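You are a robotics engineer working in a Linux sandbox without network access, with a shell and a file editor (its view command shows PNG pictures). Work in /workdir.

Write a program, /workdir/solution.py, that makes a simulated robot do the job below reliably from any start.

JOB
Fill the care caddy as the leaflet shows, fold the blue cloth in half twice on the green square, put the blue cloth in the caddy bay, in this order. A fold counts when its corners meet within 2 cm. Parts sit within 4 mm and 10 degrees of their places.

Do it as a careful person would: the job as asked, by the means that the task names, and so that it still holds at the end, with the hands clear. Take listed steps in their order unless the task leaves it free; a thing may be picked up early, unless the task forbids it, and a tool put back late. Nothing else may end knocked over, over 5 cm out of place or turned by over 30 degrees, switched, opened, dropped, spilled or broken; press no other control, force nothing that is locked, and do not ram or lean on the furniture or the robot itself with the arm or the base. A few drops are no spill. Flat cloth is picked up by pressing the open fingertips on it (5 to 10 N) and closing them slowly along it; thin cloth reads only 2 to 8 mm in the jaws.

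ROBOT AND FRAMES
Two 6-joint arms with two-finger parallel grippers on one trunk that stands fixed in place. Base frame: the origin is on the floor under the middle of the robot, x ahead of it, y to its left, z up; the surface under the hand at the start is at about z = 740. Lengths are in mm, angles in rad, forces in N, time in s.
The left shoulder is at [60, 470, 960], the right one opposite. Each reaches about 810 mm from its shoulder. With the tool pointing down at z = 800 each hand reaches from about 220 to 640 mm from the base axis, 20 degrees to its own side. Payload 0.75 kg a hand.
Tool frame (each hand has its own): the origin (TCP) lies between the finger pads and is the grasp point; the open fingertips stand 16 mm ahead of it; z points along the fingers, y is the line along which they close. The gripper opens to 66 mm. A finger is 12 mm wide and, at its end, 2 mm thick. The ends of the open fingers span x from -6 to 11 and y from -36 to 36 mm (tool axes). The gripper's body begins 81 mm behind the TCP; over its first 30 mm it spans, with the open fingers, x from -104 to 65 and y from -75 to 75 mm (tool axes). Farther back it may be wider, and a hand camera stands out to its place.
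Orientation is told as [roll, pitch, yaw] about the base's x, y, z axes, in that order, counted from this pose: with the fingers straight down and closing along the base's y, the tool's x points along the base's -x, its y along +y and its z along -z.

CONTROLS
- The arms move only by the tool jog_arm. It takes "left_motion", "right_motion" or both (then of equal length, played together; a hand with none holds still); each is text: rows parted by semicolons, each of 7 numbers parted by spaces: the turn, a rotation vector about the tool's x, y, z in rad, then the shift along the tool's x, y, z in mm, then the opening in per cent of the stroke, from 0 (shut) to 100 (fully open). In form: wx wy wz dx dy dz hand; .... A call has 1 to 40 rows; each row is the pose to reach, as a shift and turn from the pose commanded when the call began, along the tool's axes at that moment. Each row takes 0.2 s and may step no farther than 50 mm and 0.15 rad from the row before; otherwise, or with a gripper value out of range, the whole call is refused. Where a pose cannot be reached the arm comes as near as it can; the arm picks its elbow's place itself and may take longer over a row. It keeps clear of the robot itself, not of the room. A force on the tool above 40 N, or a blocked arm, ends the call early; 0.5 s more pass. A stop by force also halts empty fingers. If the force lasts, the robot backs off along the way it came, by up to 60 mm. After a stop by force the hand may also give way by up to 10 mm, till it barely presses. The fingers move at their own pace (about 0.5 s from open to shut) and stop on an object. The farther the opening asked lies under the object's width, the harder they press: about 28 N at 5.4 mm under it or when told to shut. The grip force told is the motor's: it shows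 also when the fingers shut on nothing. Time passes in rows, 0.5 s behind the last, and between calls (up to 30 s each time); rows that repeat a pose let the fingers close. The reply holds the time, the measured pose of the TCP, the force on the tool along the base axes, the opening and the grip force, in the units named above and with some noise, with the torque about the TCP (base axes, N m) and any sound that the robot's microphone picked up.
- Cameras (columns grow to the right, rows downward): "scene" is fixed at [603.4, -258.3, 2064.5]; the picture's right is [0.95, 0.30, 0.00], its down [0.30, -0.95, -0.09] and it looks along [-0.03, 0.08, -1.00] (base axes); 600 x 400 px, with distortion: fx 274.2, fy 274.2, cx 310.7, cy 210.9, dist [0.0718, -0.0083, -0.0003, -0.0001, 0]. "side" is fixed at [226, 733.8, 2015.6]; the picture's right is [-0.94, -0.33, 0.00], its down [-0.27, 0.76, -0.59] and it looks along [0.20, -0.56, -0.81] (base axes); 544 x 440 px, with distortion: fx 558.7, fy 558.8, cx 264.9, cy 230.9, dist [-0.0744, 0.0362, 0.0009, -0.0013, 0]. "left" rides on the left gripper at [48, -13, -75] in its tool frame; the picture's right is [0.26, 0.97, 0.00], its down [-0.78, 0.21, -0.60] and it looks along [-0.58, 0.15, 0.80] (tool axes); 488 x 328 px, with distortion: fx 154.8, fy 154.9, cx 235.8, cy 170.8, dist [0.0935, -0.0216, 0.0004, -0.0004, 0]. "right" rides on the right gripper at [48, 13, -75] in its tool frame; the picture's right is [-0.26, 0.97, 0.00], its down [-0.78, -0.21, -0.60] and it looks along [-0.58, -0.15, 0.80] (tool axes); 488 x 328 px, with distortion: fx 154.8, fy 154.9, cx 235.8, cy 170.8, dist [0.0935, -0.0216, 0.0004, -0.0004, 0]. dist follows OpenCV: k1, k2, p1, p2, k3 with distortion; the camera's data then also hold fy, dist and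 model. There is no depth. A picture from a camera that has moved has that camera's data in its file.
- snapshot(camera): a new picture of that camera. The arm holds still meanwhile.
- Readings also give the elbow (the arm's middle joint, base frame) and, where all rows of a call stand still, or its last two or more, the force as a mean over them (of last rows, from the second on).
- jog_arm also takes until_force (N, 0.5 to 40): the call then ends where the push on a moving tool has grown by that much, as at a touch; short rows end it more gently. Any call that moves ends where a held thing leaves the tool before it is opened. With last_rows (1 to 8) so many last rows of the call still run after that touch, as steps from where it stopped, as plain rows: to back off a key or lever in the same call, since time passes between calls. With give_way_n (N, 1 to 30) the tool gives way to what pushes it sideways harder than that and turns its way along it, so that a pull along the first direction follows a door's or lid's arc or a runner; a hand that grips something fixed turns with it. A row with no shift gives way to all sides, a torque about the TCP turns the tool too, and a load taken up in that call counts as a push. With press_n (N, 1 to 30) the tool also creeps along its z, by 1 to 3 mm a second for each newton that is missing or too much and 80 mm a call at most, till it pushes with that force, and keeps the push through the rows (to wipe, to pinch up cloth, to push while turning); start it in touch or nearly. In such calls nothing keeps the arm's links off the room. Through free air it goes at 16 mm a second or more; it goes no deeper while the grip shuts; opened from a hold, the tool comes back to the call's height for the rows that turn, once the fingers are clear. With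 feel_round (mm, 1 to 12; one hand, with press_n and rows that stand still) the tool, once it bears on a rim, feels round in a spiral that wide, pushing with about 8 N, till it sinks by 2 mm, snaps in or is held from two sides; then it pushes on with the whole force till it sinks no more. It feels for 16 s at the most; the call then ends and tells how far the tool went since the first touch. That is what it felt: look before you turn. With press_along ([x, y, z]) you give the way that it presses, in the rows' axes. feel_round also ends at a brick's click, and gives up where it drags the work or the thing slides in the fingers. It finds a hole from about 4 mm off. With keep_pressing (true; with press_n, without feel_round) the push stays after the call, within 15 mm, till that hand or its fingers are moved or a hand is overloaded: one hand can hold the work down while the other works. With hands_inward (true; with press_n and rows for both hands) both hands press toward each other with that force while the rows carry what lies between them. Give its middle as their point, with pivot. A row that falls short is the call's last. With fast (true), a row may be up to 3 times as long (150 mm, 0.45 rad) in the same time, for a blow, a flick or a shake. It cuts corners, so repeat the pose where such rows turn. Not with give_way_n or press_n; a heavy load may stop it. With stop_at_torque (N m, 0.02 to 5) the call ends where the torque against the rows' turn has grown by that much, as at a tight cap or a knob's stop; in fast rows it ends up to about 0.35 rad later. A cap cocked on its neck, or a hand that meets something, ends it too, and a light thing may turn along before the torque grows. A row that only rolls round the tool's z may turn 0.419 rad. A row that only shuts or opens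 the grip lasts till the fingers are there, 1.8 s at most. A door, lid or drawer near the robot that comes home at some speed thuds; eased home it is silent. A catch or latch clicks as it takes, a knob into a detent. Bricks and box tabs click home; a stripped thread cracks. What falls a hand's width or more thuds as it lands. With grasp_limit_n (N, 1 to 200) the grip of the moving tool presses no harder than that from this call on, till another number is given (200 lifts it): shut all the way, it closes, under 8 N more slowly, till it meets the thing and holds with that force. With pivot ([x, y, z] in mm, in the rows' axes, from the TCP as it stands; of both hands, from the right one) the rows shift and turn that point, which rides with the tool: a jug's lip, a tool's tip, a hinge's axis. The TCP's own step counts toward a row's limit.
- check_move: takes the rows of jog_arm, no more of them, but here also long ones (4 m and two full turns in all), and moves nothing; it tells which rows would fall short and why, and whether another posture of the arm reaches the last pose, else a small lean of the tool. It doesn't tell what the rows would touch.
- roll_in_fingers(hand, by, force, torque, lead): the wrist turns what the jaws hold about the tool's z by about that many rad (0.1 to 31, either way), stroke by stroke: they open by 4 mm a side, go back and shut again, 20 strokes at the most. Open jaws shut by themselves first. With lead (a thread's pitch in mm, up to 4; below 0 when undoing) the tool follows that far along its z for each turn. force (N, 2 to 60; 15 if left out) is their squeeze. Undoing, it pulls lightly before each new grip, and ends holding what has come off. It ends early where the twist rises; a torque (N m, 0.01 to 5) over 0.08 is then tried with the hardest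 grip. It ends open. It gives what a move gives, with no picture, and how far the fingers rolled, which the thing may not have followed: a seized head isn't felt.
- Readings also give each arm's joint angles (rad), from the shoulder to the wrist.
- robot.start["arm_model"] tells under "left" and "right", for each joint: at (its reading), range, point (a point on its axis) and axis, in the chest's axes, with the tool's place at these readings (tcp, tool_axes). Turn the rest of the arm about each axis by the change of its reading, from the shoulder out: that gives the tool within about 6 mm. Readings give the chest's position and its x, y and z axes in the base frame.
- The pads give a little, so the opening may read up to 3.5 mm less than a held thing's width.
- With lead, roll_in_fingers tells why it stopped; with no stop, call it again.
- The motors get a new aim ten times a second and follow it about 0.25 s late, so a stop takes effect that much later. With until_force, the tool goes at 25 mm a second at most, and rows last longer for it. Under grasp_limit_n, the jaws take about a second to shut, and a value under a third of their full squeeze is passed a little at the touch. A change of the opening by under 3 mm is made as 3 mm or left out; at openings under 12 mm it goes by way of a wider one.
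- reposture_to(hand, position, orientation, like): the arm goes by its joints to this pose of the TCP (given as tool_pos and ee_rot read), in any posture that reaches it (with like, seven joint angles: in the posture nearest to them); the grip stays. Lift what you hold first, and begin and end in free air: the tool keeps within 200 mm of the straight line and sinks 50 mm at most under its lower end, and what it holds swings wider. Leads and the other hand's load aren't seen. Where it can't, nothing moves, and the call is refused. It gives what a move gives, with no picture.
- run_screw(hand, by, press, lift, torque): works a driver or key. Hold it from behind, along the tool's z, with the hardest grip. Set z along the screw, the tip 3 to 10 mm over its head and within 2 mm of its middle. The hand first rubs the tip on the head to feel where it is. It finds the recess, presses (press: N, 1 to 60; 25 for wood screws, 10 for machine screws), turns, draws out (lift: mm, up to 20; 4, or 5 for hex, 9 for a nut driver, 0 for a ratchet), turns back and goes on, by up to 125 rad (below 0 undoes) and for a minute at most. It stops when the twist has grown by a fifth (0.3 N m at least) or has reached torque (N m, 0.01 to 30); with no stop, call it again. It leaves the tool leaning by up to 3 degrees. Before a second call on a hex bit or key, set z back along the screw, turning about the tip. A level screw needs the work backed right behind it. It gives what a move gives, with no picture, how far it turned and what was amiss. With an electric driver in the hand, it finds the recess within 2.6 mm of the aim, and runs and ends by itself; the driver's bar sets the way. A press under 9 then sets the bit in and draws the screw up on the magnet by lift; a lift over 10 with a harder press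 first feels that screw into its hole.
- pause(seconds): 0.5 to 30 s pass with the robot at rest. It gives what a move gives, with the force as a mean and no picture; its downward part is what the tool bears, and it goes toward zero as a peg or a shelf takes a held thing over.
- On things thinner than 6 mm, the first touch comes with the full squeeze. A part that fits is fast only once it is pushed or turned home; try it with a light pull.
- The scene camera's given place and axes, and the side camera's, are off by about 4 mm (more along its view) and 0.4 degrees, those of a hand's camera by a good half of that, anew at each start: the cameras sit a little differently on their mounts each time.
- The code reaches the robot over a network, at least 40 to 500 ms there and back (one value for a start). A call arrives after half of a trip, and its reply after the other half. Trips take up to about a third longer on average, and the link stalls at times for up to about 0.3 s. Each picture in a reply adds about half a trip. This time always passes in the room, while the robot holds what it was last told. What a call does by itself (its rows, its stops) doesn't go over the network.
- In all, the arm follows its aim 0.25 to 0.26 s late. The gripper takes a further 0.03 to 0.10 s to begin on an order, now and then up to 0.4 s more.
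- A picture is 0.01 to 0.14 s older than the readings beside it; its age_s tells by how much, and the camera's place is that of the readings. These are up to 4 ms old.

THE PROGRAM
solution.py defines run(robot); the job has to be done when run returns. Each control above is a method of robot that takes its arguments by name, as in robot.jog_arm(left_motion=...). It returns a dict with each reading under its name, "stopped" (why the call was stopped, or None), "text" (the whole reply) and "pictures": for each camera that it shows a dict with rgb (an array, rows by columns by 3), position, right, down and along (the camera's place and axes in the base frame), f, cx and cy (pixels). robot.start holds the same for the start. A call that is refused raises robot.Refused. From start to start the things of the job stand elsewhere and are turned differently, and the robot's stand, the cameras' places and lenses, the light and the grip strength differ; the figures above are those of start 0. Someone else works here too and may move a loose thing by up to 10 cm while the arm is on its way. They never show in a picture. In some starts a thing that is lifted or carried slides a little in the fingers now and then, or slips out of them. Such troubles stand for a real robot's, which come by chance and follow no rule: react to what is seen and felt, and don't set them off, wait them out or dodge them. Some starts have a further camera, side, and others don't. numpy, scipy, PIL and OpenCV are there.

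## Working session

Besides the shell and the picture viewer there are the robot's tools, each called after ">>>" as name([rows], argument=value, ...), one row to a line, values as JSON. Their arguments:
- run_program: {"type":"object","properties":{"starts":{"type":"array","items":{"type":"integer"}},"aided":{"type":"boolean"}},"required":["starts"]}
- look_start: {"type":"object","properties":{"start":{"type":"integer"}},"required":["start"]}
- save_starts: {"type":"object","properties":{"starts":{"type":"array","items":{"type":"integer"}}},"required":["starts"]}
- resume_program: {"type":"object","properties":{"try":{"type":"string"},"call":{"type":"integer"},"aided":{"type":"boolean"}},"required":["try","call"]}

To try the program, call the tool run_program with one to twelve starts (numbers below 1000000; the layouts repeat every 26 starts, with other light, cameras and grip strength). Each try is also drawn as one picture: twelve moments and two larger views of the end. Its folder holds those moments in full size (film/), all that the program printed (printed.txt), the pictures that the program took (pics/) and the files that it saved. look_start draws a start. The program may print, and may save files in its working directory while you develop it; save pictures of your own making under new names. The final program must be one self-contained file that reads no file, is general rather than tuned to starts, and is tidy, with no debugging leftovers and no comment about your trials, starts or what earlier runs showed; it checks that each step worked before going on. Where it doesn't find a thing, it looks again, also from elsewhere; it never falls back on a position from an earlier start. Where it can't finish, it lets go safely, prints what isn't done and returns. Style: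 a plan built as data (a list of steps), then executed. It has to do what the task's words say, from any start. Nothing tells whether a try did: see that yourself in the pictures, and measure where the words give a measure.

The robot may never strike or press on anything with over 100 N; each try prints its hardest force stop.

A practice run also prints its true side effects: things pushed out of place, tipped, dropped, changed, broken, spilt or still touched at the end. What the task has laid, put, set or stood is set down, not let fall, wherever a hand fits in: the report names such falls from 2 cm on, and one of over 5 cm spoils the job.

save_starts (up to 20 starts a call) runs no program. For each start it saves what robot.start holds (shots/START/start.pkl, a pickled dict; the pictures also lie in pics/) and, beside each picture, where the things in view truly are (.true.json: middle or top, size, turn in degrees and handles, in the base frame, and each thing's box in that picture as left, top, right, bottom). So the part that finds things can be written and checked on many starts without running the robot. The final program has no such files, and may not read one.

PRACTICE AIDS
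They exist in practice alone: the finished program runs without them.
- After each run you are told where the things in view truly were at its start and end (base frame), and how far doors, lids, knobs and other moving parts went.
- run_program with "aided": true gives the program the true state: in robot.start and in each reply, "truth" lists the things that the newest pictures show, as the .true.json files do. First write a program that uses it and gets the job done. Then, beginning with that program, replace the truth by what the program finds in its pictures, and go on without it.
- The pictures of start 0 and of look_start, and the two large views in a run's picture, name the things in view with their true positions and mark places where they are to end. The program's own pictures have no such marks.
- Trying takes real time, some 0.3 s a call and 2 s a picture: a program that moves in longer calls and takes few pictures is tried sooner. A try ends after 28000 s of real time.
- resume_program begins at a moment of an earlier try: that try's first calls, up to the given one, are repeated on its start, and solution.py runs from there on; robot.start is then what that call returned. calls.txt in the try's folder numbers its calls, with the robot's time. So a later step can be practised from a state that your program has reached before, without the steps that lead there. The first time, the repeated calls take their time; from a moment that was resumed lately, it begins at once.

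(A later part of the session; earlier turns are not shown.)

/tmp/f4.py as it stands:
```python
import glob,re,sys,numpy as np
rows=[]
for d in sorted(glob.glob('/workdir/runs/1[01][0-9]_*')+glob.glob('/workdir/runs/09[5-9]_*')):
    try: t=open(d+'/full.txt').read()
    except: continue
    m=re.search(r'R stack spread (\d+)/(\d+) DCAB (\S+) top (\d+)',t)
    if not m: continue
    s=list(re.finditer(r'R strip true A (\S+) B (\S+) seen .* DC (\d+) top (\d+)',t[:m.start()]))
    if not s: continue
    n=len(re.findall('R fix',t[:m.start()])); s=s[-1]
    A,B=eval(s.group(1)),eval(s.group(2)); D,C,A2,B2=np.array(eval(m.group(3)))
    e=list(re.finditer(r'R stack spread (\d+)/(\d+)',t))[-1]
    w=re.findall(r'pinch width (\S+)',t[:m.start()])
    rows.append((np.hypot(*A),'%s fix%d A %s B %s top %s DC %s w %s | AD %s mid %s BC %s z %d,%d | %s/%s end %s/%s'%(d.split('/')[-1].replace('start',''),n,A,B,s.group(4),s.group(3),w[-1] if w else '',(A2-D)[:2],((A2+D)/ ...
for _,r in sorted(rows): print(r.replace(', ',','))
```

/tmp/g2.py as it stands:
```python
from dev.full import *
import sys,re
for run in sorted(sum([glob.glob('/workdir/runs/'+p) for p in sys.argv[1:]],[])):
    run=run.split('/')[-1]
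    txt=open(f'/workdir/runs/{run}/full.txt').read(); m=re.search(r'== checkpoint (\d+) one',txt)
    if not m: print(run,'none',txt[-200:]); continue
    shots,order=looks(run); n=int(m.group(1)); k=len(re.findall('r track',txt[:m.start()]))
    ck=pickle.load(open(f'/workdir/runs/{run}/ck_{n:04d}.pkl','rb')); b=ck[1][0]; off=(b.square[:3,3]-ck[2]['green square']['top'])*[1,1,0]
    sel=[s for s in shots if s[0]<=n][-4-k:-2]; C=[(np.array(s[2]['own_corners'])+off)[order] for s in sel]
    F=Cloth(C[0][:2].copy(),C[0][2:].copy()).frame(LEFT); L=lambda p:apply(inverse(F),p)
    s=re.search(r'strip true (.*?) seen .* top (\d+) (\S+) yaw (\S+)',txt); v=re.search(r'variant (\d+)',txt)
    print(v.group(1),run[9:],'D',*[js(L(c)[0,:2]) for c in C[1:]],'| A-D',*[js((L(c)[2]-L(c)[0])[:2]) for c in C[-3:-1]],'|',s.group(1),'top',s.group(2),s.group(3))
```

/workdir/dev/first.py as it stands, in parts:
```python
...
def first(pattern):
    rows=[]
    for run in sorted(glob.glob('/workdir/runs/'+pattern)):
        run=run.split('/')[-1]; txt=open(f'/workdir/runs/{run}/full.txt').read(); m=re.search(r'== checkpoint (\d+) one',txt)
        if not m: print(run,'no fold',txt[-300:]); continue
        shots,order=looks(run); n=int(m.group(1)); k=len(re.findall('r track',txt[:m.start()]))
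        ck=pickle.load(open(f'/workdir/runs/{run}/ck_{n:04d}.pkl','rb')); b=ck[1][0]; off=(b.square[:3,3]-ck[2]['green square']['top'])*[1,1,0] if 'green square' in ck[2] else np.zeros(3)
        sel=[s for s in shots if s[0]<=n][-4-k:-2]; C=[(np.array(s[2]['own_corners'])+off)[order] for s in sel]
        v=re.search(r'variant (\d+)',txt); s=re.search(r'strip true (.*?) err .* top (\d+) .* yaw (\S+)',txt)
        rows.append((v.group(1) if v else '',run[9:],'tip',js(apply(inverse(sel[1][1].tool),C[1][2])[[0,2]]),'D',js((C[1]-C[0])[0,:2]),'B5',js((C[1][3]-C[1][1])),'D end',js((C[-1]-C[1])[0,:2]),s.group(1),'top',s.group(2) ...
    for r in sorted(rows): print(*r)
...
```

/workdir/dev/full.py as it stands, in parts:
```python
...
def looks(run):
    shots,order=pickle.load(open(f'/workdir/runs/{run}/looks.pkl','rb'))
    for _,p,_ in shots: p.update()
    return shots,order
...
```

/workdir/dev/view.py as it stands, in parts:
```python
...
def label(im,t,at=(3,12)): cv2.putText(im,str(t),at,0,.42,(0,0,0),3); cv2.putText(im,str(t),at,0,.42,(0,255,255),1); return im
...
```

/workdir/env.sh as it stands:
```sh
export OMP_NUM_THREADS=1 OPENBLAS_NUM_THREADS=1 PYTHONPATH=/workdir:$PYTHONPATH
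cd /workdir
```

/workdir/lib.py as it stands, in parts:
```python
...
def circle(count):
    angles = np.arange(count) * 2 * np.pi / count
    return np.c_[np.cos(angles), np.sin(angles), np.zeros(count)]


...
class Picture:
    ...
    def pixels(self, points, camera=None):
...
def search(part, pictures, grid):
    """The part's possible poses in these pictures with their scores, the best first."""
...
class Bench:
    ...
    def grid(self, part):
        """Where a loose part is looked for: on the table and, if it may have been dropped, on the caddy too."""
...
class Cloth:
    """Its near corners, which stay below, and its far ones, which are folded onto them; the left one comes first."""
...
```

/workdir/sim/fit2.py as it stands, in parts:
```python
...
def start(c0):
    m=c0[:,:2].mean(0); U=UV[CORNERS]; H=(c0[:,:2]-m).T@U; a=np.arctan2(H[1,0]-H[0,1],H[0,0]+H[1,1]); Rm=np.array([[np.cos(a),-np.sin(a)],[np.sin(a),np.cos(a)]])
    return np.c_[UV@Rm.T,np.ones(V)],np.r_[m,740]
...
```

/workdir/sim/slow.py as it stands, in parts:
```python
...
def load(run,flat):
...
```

>>> run_program(starts=[1170,1171,1172,1176,1180,1184,1185,1188,1189,1191,1192,1193], aided=true)

```text
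start 1170: the program ran to its end; ended at 382 s after 188 calls; force stops 0; side effects: none; picture: runs/119_start1170/film.png
truly, at the start (base frame, mm): grease tub middle [353.0, 278.0, 764.0], turned -93.0 degrees; oil bottle middle [391.0, -51.0, 786.0], turned -162.0 degrees; red nozzle brush middle [297.0, -61.0, 793.0], turned -71.0 degrees; yellow nozzle brush middle [362.0, -158.0, 795.0], turned -90.0 degrees; purple nozzle brush middle [375.0, 31.0, 793.0], turned -76.0 degrees; grease tub lid middle [324.0, 187.0, 746.0], turned 103.0 degrees; oil bottle cap middle [316.0, -163.0, 749.0], turned -60.0 degrees; blue cloth middle [496.0, -157.0, 741.0], its own corners [[338.0, -28.0, 741.0], [365.0, -307.0, 741.0], [647.0, -282.0, 741.0], [617.0, -3.0, 743.0]], 100% lying open; green square top [577.0, -515.0, 740.0], turned 90.0 degrees; caddy bay top [512.0, 100.0, 744.0], turned 90.0 degrees; care caddy middle [512.0, 155.0, 750.0], turned -90.0 degrees
truly, at the end (base frame, mm): grease tub middle [353.0, 278.0, 764.0], turned -93.0 degrees; oil bottle middle [303.0, 244.0, 785.0], turned 114.0 degrees; red nozzle brush middle [297.0, -61.0, 793.0], turned -71.0 degrees; yellow nozzle brush middle [303.0, 82.0, 793.0], turned -66.0 degrees; purple nozzle brush middle [375.0, 31.0, 793.0], turned -76.0 degrees; grease tub lid middle [324.0, 187.0, 746.0], turned 103.0 degrees; oil bottle cap middle [316.0, -163.0, 749.0], turned -60.0 degrees; blue cloth middle [390.0, -507.0, 749.0], its own corners [[380.0, -478.0, 751.0], [341.0, -604.0, 741.0], [346.0, -595.0, 743.0], [360.0, -592.0, 758.0]], 32% lying open; green square top [577.0, -515.0, 740.0], turned 90.0 degrees; caddy bay top [512.0, 100.0, 744.0], turned 90.0 degrees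; seal tin middle [472.0, 717.0, 750.0], turned -78.0 degrees; care caddy middle [512.0, 155.0, 750.0], turned -90.0 degrees; fuse carton middle [562.0, 713.0, 750.0], turned -96.0 degrees

start 1171: the program ran to its end; ended at 434 s after 190 calls; force stops 0; side effects: none; picture: runs/119_start1171/film.png
truly, at the start (base frame, mm): grease tub middle [318.0, 281.0, 764.0], turned 23.0 degrees; oil bottle middle [314.0, 113.0, 785.0], turned -151.0 degrees; red nozzle brush middle [277.0, -146.0, 793.0], turned -61.0 degrees; yellow nozzle brush middle [325.0, -76.0, 793.0], turned -124.0 degrees; purple nozzle brush middle [327.0, 33.0, 793.0], turned -76.0 degrees; grease tub lid middle [275.0, 195.0, 746.0], turned 81.0 degrees; oil bottle cap middle [294.0, -17.0, 749.0], turned 88.0 degrees; blue cloth middle [452.0, -188.0, 741.0], its own corners [[265.0, -106.0, 741.0], [363.0, -365.0, 741.0], [630.0, -271.0, 741.0], [529.0, -8.0, 743.0]], 100% lying open; green square top [527.0, -515.0, 740.0], turned 90.0 degrees; caddy bay top [462.0, 100.0, 744.0], turned 90.0 degrees; care caddy middle [462.0, 155.0, 750.0], turned -90.0 degrees
truly, at the end (base frame, mm): grease tub middle [318.0, 281.0, 764.0], turned 23.0 degrees; oil bottle middle [314.0, 113.0, 785.0], turned -151.0 degrees; red nozzle brush middle [251.0, 259.0, 793.0], turned -121.0 degrees; yellow nozzle brush middle [328.0, 214.0, 793.0], turned -149.0 degrees; purple nozzle brush middle [327.0, 33.0, 793.0], turned -76.0 degrees; grease tub lid middle [275.0, 195.0, 746.0], turned 81.0 degrees; oil bottle cap middle [294.0, -17.0, 749.0], turned 88.0 degrees; blue cloth middle [387.0, -531.0, 749.0], its own corners [[342.0, -600.0, 757.0], [334.0, -601.0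, 741.0], [332.0, -605.0, 743.0], [338.0, -593.0, 757.0]], 27% lying open; green square top [527.0, -515.0, 740.0], turned 90.0 degrees; caddy bay top [462.0, 100.0, 744.0], turned 90.0 degrees; seal tin middle [422.0, 718.0, 750.0], turned -78.0 degrees; fuse carton middle [512.0, 713.0, 750.0], turned -96.0 degrees; care caddy middle [462.0, 155.0, 750.0], turned -90.0 degrees; filter cartridge middle [602.0, 718.0, 750.0], turned -90.0 degrees; white spares box right front ear middle [429.0, 821.0, 741.0], turned to -0.0 degrees (shut 90.0, open 0.0)
truly, parts that move: white spares box right front ear turns from 90 (shut) to 0 (open) degrees: -0 at the start, -0 to -0 on the way, -0 at the end

start 1172: the program ran to its end; ended at 368 s after 147 calls; force stops 0; side effects: none; picture: runs/119_start1172/film.png
truly, at the start (base frame, mm): grease tub middle [373.0, 237.0, 764.0], turned 151.0 degrees; oil bottle middle [304.0, 66.0, 785.0], turned 139.0 degrees; red nozzle brush middle [290.0, -78.0, 793.0], turned -102.0 degrees; yellow nozzle brush middle [313.0, -134.0, 793.0], turned -98.0 degrees; purple nozzle brush middle [417.0, -84.0, 795.0], turned -79.0 degrees; grease tub lid middle [318.0, 147.0, 746.0], turned -174.0 degrees; oil bottle cap middle [352.0, 51.0, 749.0], turned -167.0 degrees; blue cloth middle [545.0, -183.0, 741.0], its own corners [[396.0, -41.0, 741.0], [402.0, -319.0, 741.0], [685.0, -320.0, 741.0], [678.0, -40.0, 743.0]], 100% lying open; green square top [577.0, -565.0, 740.0], turned 90.0 degrees; caddy bay top [512.0, 50.0, 744.0], turned 90.0 degrees; care caddy middle [512.0, 105.0, 750.0], turned -90.0 degrees
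truly, at the end (base frame, mm): grease tub middle [373.0, 237.0, 764.0], turned 151.0 degrees; oil bottle middle [304.0, 66.0, 785.0], turned 139.0 degrees; red nozzle brush middle [290.0, -78.0, 793.0], turned -102.0 degrees; yellow nozzle brush middle [313.0, -134.0, 793.0], turned -98.0 degrees; purple nozzle brush middle [303.0, 225.0, 793.0], turned 64.0 degrees; grease tub lid middle [318.0, 147.0, 746.0], turned -174.0 degrees; oil bottle cap middle [352.0, 51.0, 749.0], turned -167.0 degrees; blue cloth middle [396.0, -536.0, 748.0], its own corners [[331.0, -596.0, 758.0], [334.0, -595.0, 741.0], [335.0, -603.0, 741.0], [326.0, -601.0, 746.0]], 28% lying open; green square top [577.0, -565.0, 740.0], turned 90.0 degrees; caddy bay top [516.0, 47.0, 744.0], turned 91.0 degrees; seal tin middle [472.0, 667.0, 750.0], turned -78.0 degrees; fuse carton middle [562.0, 663.0, 750.0], turned -96.0 degrees; white spares box right front ear middle [480.0, 770.0, 741.0], turned to -0.0 degrees (shut 90.0, open 0.0); care caddy middle [515.0, 102.0, 750.0], turned -89.0 degrees; filter cartridge middle [652.0, 668.0, 750.0], turned -90.0 degrees
truly, parts that move: white spares box right front ear turns from 90 (shut) to 0 (open) degrees: -0 at the start, -0 to -0 on the way, -0 at the end

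start 1176: the program ran to its end; ended at 357 s after 178 calls; force stops 0; side effects: none; picture: runs/119_start1176/film.png
truly, at the start (base frame, mm): grease tub middle [408.0, 189.0, 764.0], turned 80.0 degrees; oil bottle middle [362.0, -4.0, 785.0], turned -60.0 degrees; red nozzle brush middle [419.0, -105.0, 793.0], turned -71.0 degrees; yellow nozzle brush middle [472.0, -296.0, 794.0], turned -117.0 degrees; purple nozzle brush middle [435.0, -13.0, 793.0], turned -76.0 degrees; grease tub lid middle [394.0, 106.0, 746.0], turned 2.0 degrees; oil bottle cap middle [393.0, -175.0, 749.0], turned 119.0 degrees; blue cloth middle [567.0, -297.0, 741.0], its own corners [[461.0, -121.0, 741.0], [394.0, -394.0, 741.0], [667.0, -466.0, 741.0], [733.0, -193.0, 743.0]], 100% lying open; green square top [627.0, -615.0, 740.0], turned 90.0 degrees; caddy bay top [562.0, 0.0, 744.0], turned 90.0 degrees; care caddy middle [562.0, 55.0, 750.0], turned -90.0 degrees
truly, at the end (base frame, mm): grease tub middle [408.0, 189.0, 764.0], turned 80.0 degrees; oil bottle middle [362.0, -4.0, 785.0], turned -60.0 degrees; red nozzle brush middle [419.0, -105.0, 793.0], turned -71.0 degrees; yellow nozzle brush middle [353.0, 150.0, 793.0], turned -164.0 degrees; purple nozzle brush middle [435.0, -13.0, 793.0], turned -76.0 degrees; grease tub lid middle [394.0, 106.0, 746.0], turned 2.0 degrees; oil bottle cap middle [393.0, -175.0, 749.0], turned 119.0 degrees; blue cloth middle [433.0, -553.0, 746.0], its own corners [[368.0, -609.0, 746.0], [372.0, -617.0, 741.0], [374.0, -616.0, 743.0], [372.0, -617.0, 755.0]], 27% lying open; green square top [627.0, -615.0, 740.0], turned 90.0 degrees; caddy bay top [562.0, 0.0, 744.0], turned 90.0 degrees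; seal tin middle [522.0, 618.0, 750.0], turned -78.0 degrees; fuse carton middle [612.0, 613.0, 750.0], turned -96.0 degrees; white spares box right front ear middle [530.0, 721.0, 741.0], turned to -0.0 degrees (shut 90.0, open 0.0)
truly, parts that move: white spares box right front ear turns from 90 (shut) to 0 (open) degrees: -0 at the start, -0 to -0 on the way, -0 at the end

start 1180: the program ran to its end; ended at 432 s after 217 calls; force stops 0; side effects: none; picture: runs/119_start1180/film.png
truly, at the start (base frame, mm): grease tub middle [362.0, 130.0, 764.0], turned -94.0 degrees; oil bottle middle [348.0, -52.0, 785.0], turned -64.0 degrees; red nozzle brush middle [386.0, -117.0, 793.0], turned -94.0 degrees; yellow nozzle brush middle [408.0, -353.0, 794.0], turned -81.0 degrees; purple nozzle brush middle [385.0, -251.0, 795.0], turned -106.0 degrees; grease tub lid middle [342.0, 35.0, 746.0], turned -141.0 degrees; oil bottle cap middle [329.0, -261.0, 749.0], turned -69.0 degrees; blue cloth middle [495.0, -314.0, 741.0], its own corners [[327.0, -195.0, 741.0], [376.0, -472.0, 741.0], [655.0, -427.0, 741.0], [606.0, -152.0, 743.0]], 100% lying open; green square top [577.0, -665.0, 740.0], turned 90.0 degrees; caddy bay top [512.0, -50.0, 744.0], turned 90.0 degrees; care caddy middle [512.0, 5.0, 750.0], turned -90.0 degrees
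truly, at the end (base frame, mm): grease tub middle [362.0, 130.0, 764.0], turned -94.0 degrees; oil bottle middle [348.0, -52.0, 785.0], turned -64.0 degrees; red nozzle brush middle [386.0, -117.0, 793.0], turned -94.0 degrees; yellow nozzle brush middle [300.0, 137.0, 793.0], turned -118.0 degrees; purple nozzle brush middle [332.0, 82.0, 793.0], turned -82.0 degrees; grease tub lid middle [342.0, 35.0, 746.0], turned -141.0 degrees; oil bottle cap middle [301.0, 94.0, 749.0], turned 140.0 degrees; blue cloth middle [399.0, -585.0, 746.0], its own corners [[335.0, -651.0, 750.0], [340.0, -655.0, 741.0], [351.0, -655.0, 742.0], [349.0, -654.0, 756.0]], 28% lying open; green square top [577.0, -665.0, 740.0], turned 90.0 degrees; caddy bay top [512.0, -50.0, 744.0], turned 90.0 degrees; seal tin middle [472.0, 567.0, 750.0], turned -78.0 degrees; fuse carton middle [562.0, 563.0, 750.0], turned -96.0 degrees; white spares box right side middle [572.0, 670.0, 741.0], turned to -0.0 degrees (shut 90.0, open 0.0); filter cartridge middle [652.0, 568.0, 750.0], turned -90.0 degrees
truly, parts that move: white spares box right front ear turns from 90 (shut) to 0 (open) degrees: -0 at the start, -0 to -0 on the way, -0 at the end; white spares box right side turns from 90 (shut) to 0 (open) degrees: -0 at the start, -0 to -0 on the way, -0 at the end; white spares box inner wall turns from 90 (shut) to 0 (open) degrees: -0 at the start, -0 to -0 on the way, -0 at the end; white spares box front wall turns from 90 (shut) to 0 (open) degrees: -0 at the start, -0 to -0 on the way, -0 at the end

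start 1184: the program ran to its end; ended at 418 s after 212 calls; force stops 0; side effects: none; picture: runs/119_start1184/film.png
truly, at the start (base frame, mm): grease tub middle [377.0, 234.0, 764.0], turned -88.0 degrees; oil bottle middle [323.0, -193.0, 785.0], turned -84.0 degrees; red nozzle brush middle [394.0, -155.0, 795.0], turned -86.0 degrees; yellow nozzle brush middle [437.0, -97.0, 795.0], turned -72.0 degrees; purple nozzle brush middle [316.0, -11.0, 793.0], turned -89.0 degrees; grease tub lid middle [351.0, 139.0, 746.0], turned -178.0 degrees; oil bottle cap middle [289.0, 151.0, 749.0], turned 123.0 degrees; blue cloth middle [511.0, -194.0, 741.0], its own corners [[347.0, -72.0, 741.0], [389.0, -349.0, 741.0], [668.0, -312.0, 741.0], [627.0, -37.0, 746.0]], 100% lying open; green square top [577.0, -565.0, 740.0], turned 90.0 degrees; caddy bay top [512.0, 50.0, 744.0], turned 90.0 degrees; care caddy middle [512.0, 105.0, 750.0], turned -90.0 degrees; caddy leaflet middle [772.0, 8.0, 873.0], turned -95.0 degrees
truly, at the end (base frame, mm): grease tub middle [377.0, 234.0, 764.0], turned -88.0 degrees; oil bottle middle [304.0, 206.0, 785.0], turned 72.0 degrees; red nozzle brush middle [303.0, 82.0, 793.0], turned -74.0 degrees; yellow nozzle brush middle [380.0, 178.0, 793.0], turned 72.0 degrees; purple nozzle brush middle [316.0, -11.0, 793.0], turned -89.0 degrees; grease tub lid middle [351.0, 139.0, 746.0], turned -178.0 degrees; oil bottle cap middle [289.0, 151.0, 749.0], turned 123.0 degrees; blue cloth middle [399.0, -531.0, 750.0], its own corners [[342.0, -593.0, 747.0], [339.0, -588.0, 741.0], [344.0, -592.0, 742.0], [333.0, -590.0, 757.0]], 28% lying open; green square top [577.0, -565.0, 740.0], turned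 90.0 degrees; caddy bay top [512.0, 50.0, 744.0], turned 90.0 degrees; seal tin middle [472.0, 668.0, 750.0], turned -78.0 degrees; fuse carton middle [562.0, 663.0, 750.0], turned -96.0 degrees; white spares box right front ear middle [479.0, 771.0, 741.0], turned to -0.0 degrees (shut 90.0, open 0.0); filter cartridge middle [652.0, 668.0, 750.0], turned -90.0 degrees; care caddy middle [512.0, 105.0, 750.0], turned -90.0 degrees
truly, parts that move: white spares box right front ear turns from 90 (shut) to 0 (open) degrees: -0 at the start, -0 to -0 on the way, -0 at the end

start 1185: the program ran to its end; ended at 403 s after 199 calls; force stops 0; side effects: none; picture: runs/119_start1185/film.png
truly, at the start (base frame, mm): grease tub middle [308.0, 221.0, 764.0], turned 107.0 degrees; oil bottle middle [321.0, 30.0, 785.0], turned 19.0 degrees; red nozzle brush middle [379.0, -96.0, 793.0], turned -67.0 degrees; yellow nozzle brush middle [351.0, -141.0, 793.0], turned -96.0 degrees; purple nozzle brush middle [431.0, -86.0, 795.0], turned -76.0 degrees; grease tub lid middle [320.0, 109.0, 746.0], turned 71.0 degrees; oil bottle cap middle [337.0, -55.0, 749.0], turned 133.0 degrees; blue cloth middle [512.0, -206.0, 741.0], its own corners [[392.0, -39.0, 741.0], [347.0, -315.0, 741.0], [625.0, -367.0, 741.0], [669.0, -89.0, 743.0]], 100% lying open; green square top [577.0, -565.0, 740.0], turned 90.0 degrees; caddy bay top [512.0, 50.0, 744.0], turned 90.0 degrees; care caddy middle [512.0, 105.0, 750.0], turned -90.0 degrees
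truly, at the end (base frame, mm): grease tub middle [308.0, 221.0, 764.0], turned 107.0 degrees; oil bottle middle [321.0, 30.0, 785.0], turned 19.0 degrees; red nozzle brush middle [363.0, 180.0, 793.0], turned 173.0 degrees; yellow nozzle brush middle [351.0, -141.0, 793.0], turned -96.0 degrees; purple nozzle brush middle [304.0, 166.0, 793.0], turned 54.0 degrees; grease tub lid middle [320.0, 109.0, 746.0], turned 71.0 degrees; oil bottle cap middle [337.0, -55.0, 749.0], turned 133.0 degrees; blue cloth middle [393.0, -553.0, 747.0], its own corners [[354.0, -616.0, 748.0], [334.0, -605.0, 741.0], [328.0, -615.0, 743.0], [320.0, -612.0, 755.0]], 30% lying open; green square top [577.0, -565.0, 740.0], turned 90.0 degrees; caddy bay top [512.0, 50.0, 744.0], turned 90.0 degrees; seal tin middle [472.0, 667.0, 750.0], turned -78.0 degrees; fuse carton middle [562.0, 663.0, 750.0], turned -96.0 degrees; white spares box right front ear middle [480.0, 770.0, 741.0], turned to -0.0 degrees (shut 90.0, open 0.0); care caddy middle [512.0, 105.0, 750.0], turned -90.0 degrees; filter cartridge middle [652.0, 668.0, 750.0], turned -90.0 degrees
truly, parts that move: white spares box right front ear turns from 90 (shut) to 0 (open) degrees: -0 at the start, -0 to -0 on the way, -0 at the end

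start 1188: the program ran to its end; ended at 445 s after 181 calls; force stops 0; side effects: none; picture: runs/119_start1188/film.png
truly, at the start (base frame, mm): grease tub middle [316.0, 222.0, 764.0], turned -99.0 degrees; oil bottle middle [379.0, -41.0, 785.0], turned 152.0 degrees; red nozzle brush middle [286.0, -123.0, 793.0], turned -121.0 degrees; yellow nozzle brush middle [343.0, -230.0, 793.0], turned -63.0 degrees; purple nozzle brush middle [282.0, -62.0, 793.0], turned -103.0 degrees; grease tub lid middle [363.0, 36.0, 746.0], turned 99.0 degrees; oil bottle cap middle [374.0, 186.0, 749.0], turned 131.0 degrees; blue cloth middle [495.0, -223.0, 741.0], its own corners [[364.0, -64.0, 741.0], [336.0, -344.0, 741.0], [618.0, -376.0, 741.0], [645.0, -97.0, 743.0]], 100% lying open; green square top [577.0, -565.0, 740.0], turned 90.0 degrees; caddy bay top [512.0, 50.0, 744.0], turned 90.0 degrees; care caddy middle [512.0, 105.0, 750.0], turned -90.0 degrees
truly, at the end (base frame, mm): grease tub middle [316.0, 222.0, 764.0], turned -99.0 degrees; oil bottle middle [303.0, 119.0, 785.0], turned -77.0 degrees; red nozzle brush middle [286.0, -123.0, 793.0], turned -121.0 degrees; yellow nozzle brush middle [363.0, 138.0, 793.0], turned -110.0 degrees; purple nozzle brush middle [282.0, -62.0, 793.0], turned -103.0 degrees; grease tub lid middle [363.0, 36.0, 746.0], turned 99.0 degrees; oil bottle cap middle [374.0, 186.0, 749.0], turned 131.0 degrees; blue cloth middle [397.0, -527.0, 750.0], its own corners [[342.0, -589.0, 746.0], [339.0, -591.0, 741.0], [341.0, -592.0, 742.0], [338.0, -590.0, 755.0]], 27% lying open; green square top [577.0, -565.0, 740.0], turned 90.0 degrees; caddy bay top [512.0, 50.0, 744.0], turned 90.0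 degrees; fuse carton middle [562.0, 663.0, 750.0], turned -96.0 degrees; filter cartridge middle [652.0, 668.0, 750.0], turned -90.0 degrees; care caddy middle [512.0, 105.0, 750.0], turned -90.0 degrees
truly, parts that move: white spares box right front ear turns from 90 (shut) to 0 (open) degrees: -0 at the start, -0 to -0 on the way, -0 at the end

start 1189: the program ran to its end; ended at 358 s after 180 calls; force stops 0; side effects: none; picture: runs/119_start1189/film.png
truly, at the start (base frame, mm): grease tub middle [412.0, 183.0, 764.0], turned -90.0 degrees; oil bottle middle [428.0, -117.0, 785.0], turned -178.0 degrees; red nozzle brush middle [384.0, -166.0, 793.0], turned -93.0 degrees; yellow nozzle brush middle [333.0, -296.0, 793.0], turned -54.0 degrees; purple nozzle brush middle [458.0, -160.0, 793.0], turned -97.0 degrees; grease tub lid middle [377.0, -13.0, 746.0], turned -131.0 degrees; oil bottle cap middle [388.0, -297.0, 749.0], turned -44.0 degrees; blue cloth middle [571.0, -283.0, 741.0], its own corners [[485.0, -97.0, 741.0], [387.0, -355.0, 741.0], [649.0, -462.0, 741.0], [748.0, -199.0, 743.0]], 100% lying open; green square top [627.0, -615.0, 740.0], turned 90.0 degrees; caddy bay top [562.0, 0.0, 744.0], turned 90.0 degrees; care caddy middle [562.0, 55.0, 750.0], turned -90.0 degrees
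truly, at the end (base frame, mm): grease tub middle [412.0, 183.0, 764.0], turned -90.0 degrees; oil bottle middle [428.0, -117.0, 785.0], turned -178.0 degrees; red nozzle brush middle [384.0, -166.0, 793.0], turned -93.0 degrees; yellow nozzle brush middle [379.0, -262.0, 750.0], turned -64.0 degrees; purple nozzle brush middle [357.0, 166.0, 793.0], turned -157.0 degrees; grease tub lid middle [377.0, -13.0, 746.0], turned -131.0 degrees; oil bottle cap middle [354.0, 108.0, 749.0], turned 133.0 degrees; blue cloth middle [418.0, -569.0, 746.0], its own corners [[353.0, -627.0, 750.0], [341.0, -623.0, 741.0], [362.0, -635.0, 742.0], [345.0, -629.0, 741.0]], 28% lying open; green square top [627.0, -615.0, 740.0], turned 90.0 degrees; caddy bay top [562.0, 0.0, 744.0], turned 90.0 degrees; seal tin middle [522.0, 617.0, 750.0], turned -78.0 degrees; fuse carton middle [612.0, 613.0, 750.0], turned -96.0 degrees; white spares box right front ear middle [530.0, 720.0, 741.0], turned to -0.0 degrees (shut 90.0, open 0.0)
truly, parts that move: white spares box right back ear turns from 90 (shut) to 0 (open) degrees: 0 at the start, 0 to 0 on the way, 0 at the end; white spares box right front ear turns from 90 (shut) to 0 (open) degrees: -0 at the start, -0 to -0 on the way, -0 at the end; white spares box right side turns from 90 (shut) to 0 (open) degrees: -0 at the start, -0 to -0 on the way, -0 at the end
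the cap lies the other way round

start 1191: the program ran to its end; ended at 372 s after 150 calls; force stops 0; side effects: none; picture: runs/119_start1191/film.png
truly, at the start (base frame, mm): grease tub middle [366.0, 170.0, 764.0], turned -88.0 degrees; oil bottle middle [353.0, 29.0, 785.0], turned 171.0 degrees; red nozzle brush middle [350.0, -202.0, 793.0], turned -76.0 degrees; yellow nozzle brush middle [278.0, -132.0, 793.0], turned -95.0 degrees; purple nozzle brush middle [436.0, -83.0, 795.0], turned -61.0 degrees; grease tub lid middle [305.0, 95.0, 746.0], turned 98.0 degrees; oil bottle cap middle [321.0, -127.0, 749.0], turned 70.0 degrees; blue cloth middle [544.0, -233.0, 741.0], its own corners [[416.0, -73.0, 741.0], [386.0, -353.0, 741.0], [668.0, -385.0, 741.0], [691.0, -106.0, 743.0]], 100% lying open; green square top [577.0, -565.0, 740.0], turned 90.0 degrees; caddy bay top [512.0, 50.0, 744.0], turned 90.0 degrees; care caddy middle [512.0, 105.0, 750.0], turned -90.0 degrees
truly, at the end (base frame, mm): grease tub middle [366.0, 170.0, 764.0], turned -88.0 degrees; oil bottle middle [353.0, 29.0, 785.0], turned 171.0 degrees; red nozzle brush middle [350.0, -202.0, 793.0], turned -76.0 degrees; yellow nozzle brush middle [278.0, -132.0, 793.0], turned -95.0 degrees; purple nozzle brush middle [302.0, 239.0, 793.0], turned -132.0 degrees; grease tub lid middle [305.0, 95.0, 746.0], turned 98.0 degrees; oil bottle cap middle [321.0, -127.0, 749.0], turned 70.0 degrees; blue cloth middle [409.0, -535.0, 746.0], its own corners [[350.0, -601.0, 756.0], [341.0, -592.0, 741.0], [366.0, -602.0, 742.0], [346.0, -597.0, 756.0]], 29% lying open; green square top [577.0, -565.0, 740.0], turned 90.0 degrees; caddy bay top [512.0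, 50.0, 744.0], turned 90.0 degrees; care caddy middle [512.0, 105.0, 750.0], turned -90.0 degrees
truly, parts that move: white spares box right front ear turns from 90 (shut) to 0 (open) degrees: -0 at the start, -0 to -0 on the way, -0 at the end

start 1192: the program ran to its end; ended at 363 s after 181 calls; force stops 0; side effects: none; picture: runs/119_start1192/film.png
truly, at the start (base frame, mm): grease tub middle [336.0, 130.0, 764.0], turned -117.0 degrees; oil bottle middle [392.0, -167.0, 785.0], turned 82.0 degrees; red nozzle brush middle [312.0, -181.0, 793.0], turned -58.0 degrees; yellow nozzle brush middle [423.0, -288.0, 793.0], turned -127.0 degrees; purple nozzle brush middle [391.0, -46.0, 793.0], turned -90.0 degrees; grease tub lid middle [315.0, 24.0, 746.0], turned 40.0 degrees; oil bottle cap middle [420.0, -123.0, 749.0], turned 135.0 degrees; blue cloth middle [571.0, -254.0, 741.0], its own corners [[433.0, -103.0, 741.0], [418.0, -373.0, 741.0], [699.0, -402.0, 741.0], [714.0, -122.0, 750.0]], 100% lying open; green square top [577.0, -615.0, 740.0], turned 90.0 degrees; caddy bay top [512.0, 0.0, 744.0], turned 90.0 degrees; care caddy middle [512.0, 55.0, 750.0], turned -90.0 degrees
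truly, at the end (base frame, mm): grease tub middle [336.0, 130.0, 764.0], turned -117.0 degrees; oil bottle middle [309.0, 190.0, 785.0], turned 8.0 degrees; red nozzle brush middle [312.0, -181.0, 793.0], turned -58.0 degrees; yellow nozzle brush middle [305.0, 92.0, 793.0], turned -93.0 degrees; purple nozzle brush middle [391.0, -46.0, 793.0], turned -90.0 degrees; grease tub lid middle [315.0, 24.0, 746.0], turned 40.0 degrees; oil bottle cap middle [419.0, -121.0, 749.0], turned 94.0 degrees; blue cloth middle [393.0, -555.0, 746.0], its own corners [[336.0, -618.0, 746.0], [331.0, -607.0, 741.0], [328.0, -620.0, 742.0], [321.0, -609.0, 756.0]], 29% lying open; green square top [577.0, -615.0, 740.0], turned 90.0 degrees; caddy bay top [512.0, 0.0, 744.0], turned 90.0 degrees; seal tin middle [472.0, 617.0, 750.0], turned -78.0 degrees; fuse carton middle [562.0, 613.0, 750.0], turned -96.0 degrees; white spares box right front ear middle [480.0, 720.0, 741.0], turned to -0.0 degrees (shut 90.0, open 0.0); filter cartridge middle [652.0, 618.0, 750.0], turned -90.0 degrees; white spares box right side middle [572.0, 720.0, 741.0], turned to -0.0 degrees (shut 90.0, open 0.0)
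truly, parts that move: white spares box right front ear turns from 90 (shut) to 0 (open) degrees: -0 at the start, -0 to -0 on the way, -0 at the end; white spares box right side turns from 90 (shut) to 0 (open) degrees: -0 at the start, -0 to -0 on the way, -0 at the end; white spares box inner wall turns from 90 (shut) to 0 (open) degrees: -0 at the start, -0 to -0 on the way, -0 at the end

start 1193: the program ran to its end; ended at 375 s after 167 calls; force stops 0; side effects: none; picture: runs/119_start1193/film.png
truly, at the start (base frame, mm): grease tub middle [335.0, 225.0, 764.0], turned -89.0 degrees; oil bottle middle [392.0, -108.0, 786.0], turned -41.0 degrees; red nozzle brush middle [380.0, -3.0, 793.0], turned -87.0 degrees; yellow nozzle brush middle [305.0, -132.0, 793.0], turned -64.0 degrees; purple nozzle brush middle [327.0, -44.0, 793.0], turned -88.0 degrees; grease tub lid middle [314.0, 82.0, 746.0], turned -156.0 degrees; oil bottle cap middle [380.0, 76.0, 749.0], turned 49.0 degrees; blue cloth middle [489.0, -204.0, 741.0], its own corners [[353.0, -54.0, 741.0], [337.0, -330.0, 741.0], [617.0, -351.0, 741.0], [632.0, -72.0, 743.0]], 100% lying open; green square top [577.0, -565.0, 740.0], turned 90.0 degrees; caddy bay top [512.0, 50.0, 744.0], turned 90.0 degrees; care caddy middle [512.0, 105.0, 750.0], turned -90.0 degrees
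truly, at the end (base frame, mm): grease tub middle [335.0, 225.0, 764.0], turned -89.0 degrees; oil bottle middle [302.0, 169.0, 785.0], turned -101.0 degrees; red nozzle brush middle [380.0, -3.0, 793.0], turned -87.0 degrees; yellow nozzle brush middle [305.0, -132.0, 793.0], turned -64.0 degrees; purple nozzle brush middle [327.0, -44.0, 793.0], turned -88.0 degrees; grease tub lid middle [314.0, 82.0, 746.0], turned -156.0 degrees; oil bottle cap middle [380.0, 76.0, 749.0], turned 49.0 degrees; blue cloth middle [397.0, -552.0, 746.0], its own corners [[338.0, -613.0, 746.0], [335.0, -598.0, 741.0], [329.0, -613.0, 741.0], [315.0, -601.0, 753.0]], 30% lying open; green square top [577.0, -565.0, 740.0], turned 90.0 degrees; caddy bay top [512.0, 50.0, 744.0], turned 90.0 degrees; seal tin middle [472.0, 667.0, 750.0], turned -78.0 degrees; fuse carton middle [562.0, 663.0, 750.0], turned -96.0 degrees; white spares box right front ear middle [480.0, 770.0, 741.0], turned to -0.0 degrees (shut 90.0, open 0.0); filter cartridge middle [652.0, 668.0, 750.0], turned -90.0 degrees; care caddy middle [512.0, 105.0, 750.0], turned -90.0 degrees
truly, parts that move: white spares box right front ear turns from 90 (shut) to 0 (open) degrees: -0 at the start, -0 to -0 on the way, -0 at the end
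```

```bash
cd /workdir && . ./env.sh && python /tmp/g2.py '119_*' | sort; python /tmp/f4.py | grep '^119' | sort; grep -H "R slid\|did not\|topped\|looking\|other way" runs/119_*/full.txt; grep -h 'r place' runs/119_*/full.txt | paste - - | cut -c1-170
```

```text
0 1170 D [2,-5] [0,-5] [-6,-4] [-20,-4] [-26,-3] | A-D [15,35] [26,18] | A [19,9] B [7,10] top 21 [136,140,140,145,147,110,78]
0 1171 D [9,-10] [9,-10] [9,-10] [8,-12] [8,-12] | A-D [13,23] [14,12] | A [6,6] B [-1,-3] top 39 [105,130,134,133,133,135,138]
0 1172 D [4,-3] [4,-4] [3,-5] [-2,-8] [-2,-8] | A-D [18,26] [19,15] | A [18,12] B [2,-8] top 41 [95,123,129,134,136,122,93]
0 1176 D [7,-9] [4,-10] [3,-11] [-7,-10] [-10,-13] | A-D [14,29] [21,12] | A [11,1] B [2,2] top 18 [145,146,145,145,144,147,142]
0 1180 D [5,-7] [3,-8] [-11,-7] [-16,-8] [-23,-11] | A-D [20,31] [27,14] | A [18,4] B [11,-1] top 17 [138,142,144,147,148,86,43]
0 1184 D [9,-10] [9,-10] [4,-11] [2,-11] [2,-10] | A-D [8,33] [11,20] | A [3,8] B [5,-4] top 18 [139,139,142,142,141,143,140]
0 1185 D [9,-7] [8,-7] [8,-8] [12,-13] [12,-13] | A-D [15,26] [9,17] | A [-10,13] B [-5,-6] top 18 [129,130,130,131,131,106,76]
0 1188 D [7,-7] [6,-7] [1,-7] [-5,-8] [-6,-11] | A-D [19,25] [22,12] | A [9,4] B [2,-1] top 19 [142,141,142,141,139,110,85]
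0 1189 D [6,-6] [5,-6] [-2,-7] [-3,-10] [-3,-10] | A-D [13,32] [12,22] | A [8,13] B [22,-9] top 21 [140,143,142,144,145,114,86]
0 1191 D [5,-5] [4,-5] [-3,-5] [-3,-6] [-3,-6] | A-D [13,33] [13,19] | A [8,13] B [24,-12] top 20 [140,144,143,146,144,101,76]
0 1192 D [9,-7] [8,-7] [8,-7] [8,-8] [8,-8] | A-D [11,26] [9,14] | A [-8,9] B [-1,-12] top 19 [133,131,130,132,132,134,138]
0 1193 D [4,-4] [3,-5] [4,-5] [5,-6] [5,-6] | A-D [12,28] [6,14] | A [-17,10] B [-4,-13] top 18 [126,127,128,128,129,132,136]
119_1170 fix0 A [19,9] B [7,10] top 21 DC 280 w 2.2 | AD [ -20 -114] mid [26 65] BC [4 8] z 11,18 | 132/132 end 132/132
119_1171 fix0 A [6,6] B [-1,-3] top 39 DC 281 w 3.4 | AD [-4  7] mid [7 6] BC [-2 -4] z 17,17 | 13/19 end 13/19
119_1172 fix0 A [18,12] B [2,-8] top 41 DC 278 w 3.9 | AD [-4 -5] mid [-6  0] BC [ 0 -8] z 18,6 | 10/19 end 10/19
119_1176 fix0 A [10,1] B [2,1] top 18 DC 281 w 3.4 | AD [ 4 -8] mid [-3  4] BC [2 0] z 6,15 | 9/14 end 9/14
119_1180 fix0 A [18,4] B [11,-1] top 17 DC 281 w 3.4 | AD [14 -3] mid [-3  2] BC [12  0] z 10,16 | 16/18 end 16/18
119_1184 fix0 A [3,8] B [5,-4] top 18 DC 279 w 4.0 | AD [-8  3] mid [-4 -2] BC [ 4 -4] z 7,17 | 11/19 end 11/19
119_1185 fix0 A [-13,17] B [-4,-9] top 18 DC 269 w 2.4 | AD [-34   4] mid [ 6 -4] BC [ -6 -10] z 8,15 | 34/35 end 34/35
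119_1188 fix0 A [9,4] B [2,-1] top 19 DC 281 w 3.9 | AD [-4  0] mid [0 2] BC [2 0] z 6,15 | 4/14 end 4/14
119_1189 fix0 A [8,13] B [22,-9] top 21 DC 279 w 2.9 | AD [-8 -2] mid [-2  1] BC [ 20 -12] z 10,1 | 24/24 end 24/24
119_1191 fix0 A [8,13] B [24,-12] top 20 DC 281 w 3.9 | AD [-4  4] mid [-6 -2] BC [ 24 -10] z 16,16 | 27/27 end 27/27
119_1192 fix0 A [-8,9] B [-1,-12] top 19 DC 277 w 2.4 | AD [-14   8] mid [-1  0] BC [ -4 -12] z 6,16 | 17/20 end 17/20
119_1193 fix0 A [-10,17] B [-4,-12] top 18 DC 269 w 3.1 | AD [-23  12] mid [-6 -2] BC [ -6 -16] z 6,13 | 26/27 end 26/27
runs/119_start1176/full.txt:  R slid [25.9 -8.1  0. ]
runs/119_start1189/full.txt:the cap lies the other way round
  r place 1 err [-4,-5] in hand AD [[-5,7,2],[80,13,-48]]	  r place 0 err [-4,-5] in hand AD [[-7,5,1],[94,41,-10]]
  r place 1 err [-5,-1] in hand AD [[5,-6,3],[2,-1,5]]	  r place 0 err [-6,0] in hand AD [[7,-7,3],[2,-2,5]]
  r place 1 err [-3,-4] in hand AD [[1,-5,21],[-2,2,14]]	  r place 0 err [-2,-2] in hand AD [[-1,-9,20],[-5,-2,14]]
  r place 1 err [4,1] in hand AD [[-5,3,6],[2,-5,11]]	  r place 0 err [4,1] in hand AD [[-5,1,6],[1,-8,11]]
  r place 1 err [-2,-4] in hand AD [[-5,5,1],[0,-2,4]]	  r place 0 err [-2,-4] in hand AD [[-6,4,1],[0,-3,4]]
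  r place 1 err [-1,-1] in hand AD [[1,0,1],[0,1,10]]	  r place 0 err [-1,-1] in hand AD [[0,0,2],[-2,-1,10]]
  r place 1 err [-5,-5] in hand AD [[-1,-2,-1],[-13,19,6]]	  r place 0 err [-5,-4] in hand AD [[-1,-2,0],[-17,14,7]]
  r place 1 err [0,0] in hand AD [[-3,3,2],[-1,0,10]]	  r place 0 err [0,0] in hand AD [[-3,1,2],[-3,-3,10]]
  r place 1 err [-6,-3] in hand AD [[5,-4,19],[2,1,5]]	  r place 1 err [-6,-2] in hand AD [[2,-7,18],[1,1,4]]
  r place 1 err [0,-2] in hand AD [[-4,0,4],[-5,3,0]]	  r place 1 err [-1,-2] in hand AD [[-3,0,3],[-6,3,0]]
  r place 1 err [-2,-1] in hand AD [[7,-9,6],[-1,2,12]]	  r place 0 err [-2,-1] in hand AD [[8,-9,5],[-3,-1,12]]
  r place 1 err [1,-2] in hand AD [[3,-6,1],[-7,9,13]]	  r place 0 err [3,2] in hand AD [[3,-6,1],[-10,5,12]]
```

```bash
cd /workdir && . ./env.sh && cat > /tmp/h1.py <<'E'
from dev.full import *
import sys,re
ims=[]
for run in sys.argv[1].split():
    run='119_start'+run
    txt=open(f'/workdir/runs/{run}/full.txt').read(); m=re.search(r'== checkpoint (\d+) one',txt)
    shots,order=looks(run); n=int(m.group(1)); k=len(re.findall('r track',txt[:m.start()]))
    ck=pickle.load(open(f'/workdir/runs/{run}/ck_{n:04d}.pkl','rb')); b=ck[1][0]; off=(b.square[:3,3]-ck[2]['green square']['top'])*[1,1,0]
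    sel=[s for s in shots if s[0]<=n][-3-k:-3]
    for i in eval(sys.argv[2]):
        _,p,t=sel[i]; C=(np.array(t['own_corners'])+off)[order]; im=bgr(p)
        T=Cloth(C[:2].copy(),C[2:].copy())
        for q,l in zip(p.pixels(C),'DCAB'): cv2.putText(im,l,(int(q[0])+6,int(q[1])-6),0,.4,(0,255,255),1); cv2.circle(im,tuple(q.round().astype(int).tolist()),1,(0,0,255),-1)
        ims.append(label(im,run[9:]+' %d B %s'%(i+5,js(T.gap(1)))))
grid(ims,3,'/tmp/a.png')
E
python /tmp/h1.py '1193 1188 1191' '(0,1,3)'
```

```text
(no output)
```

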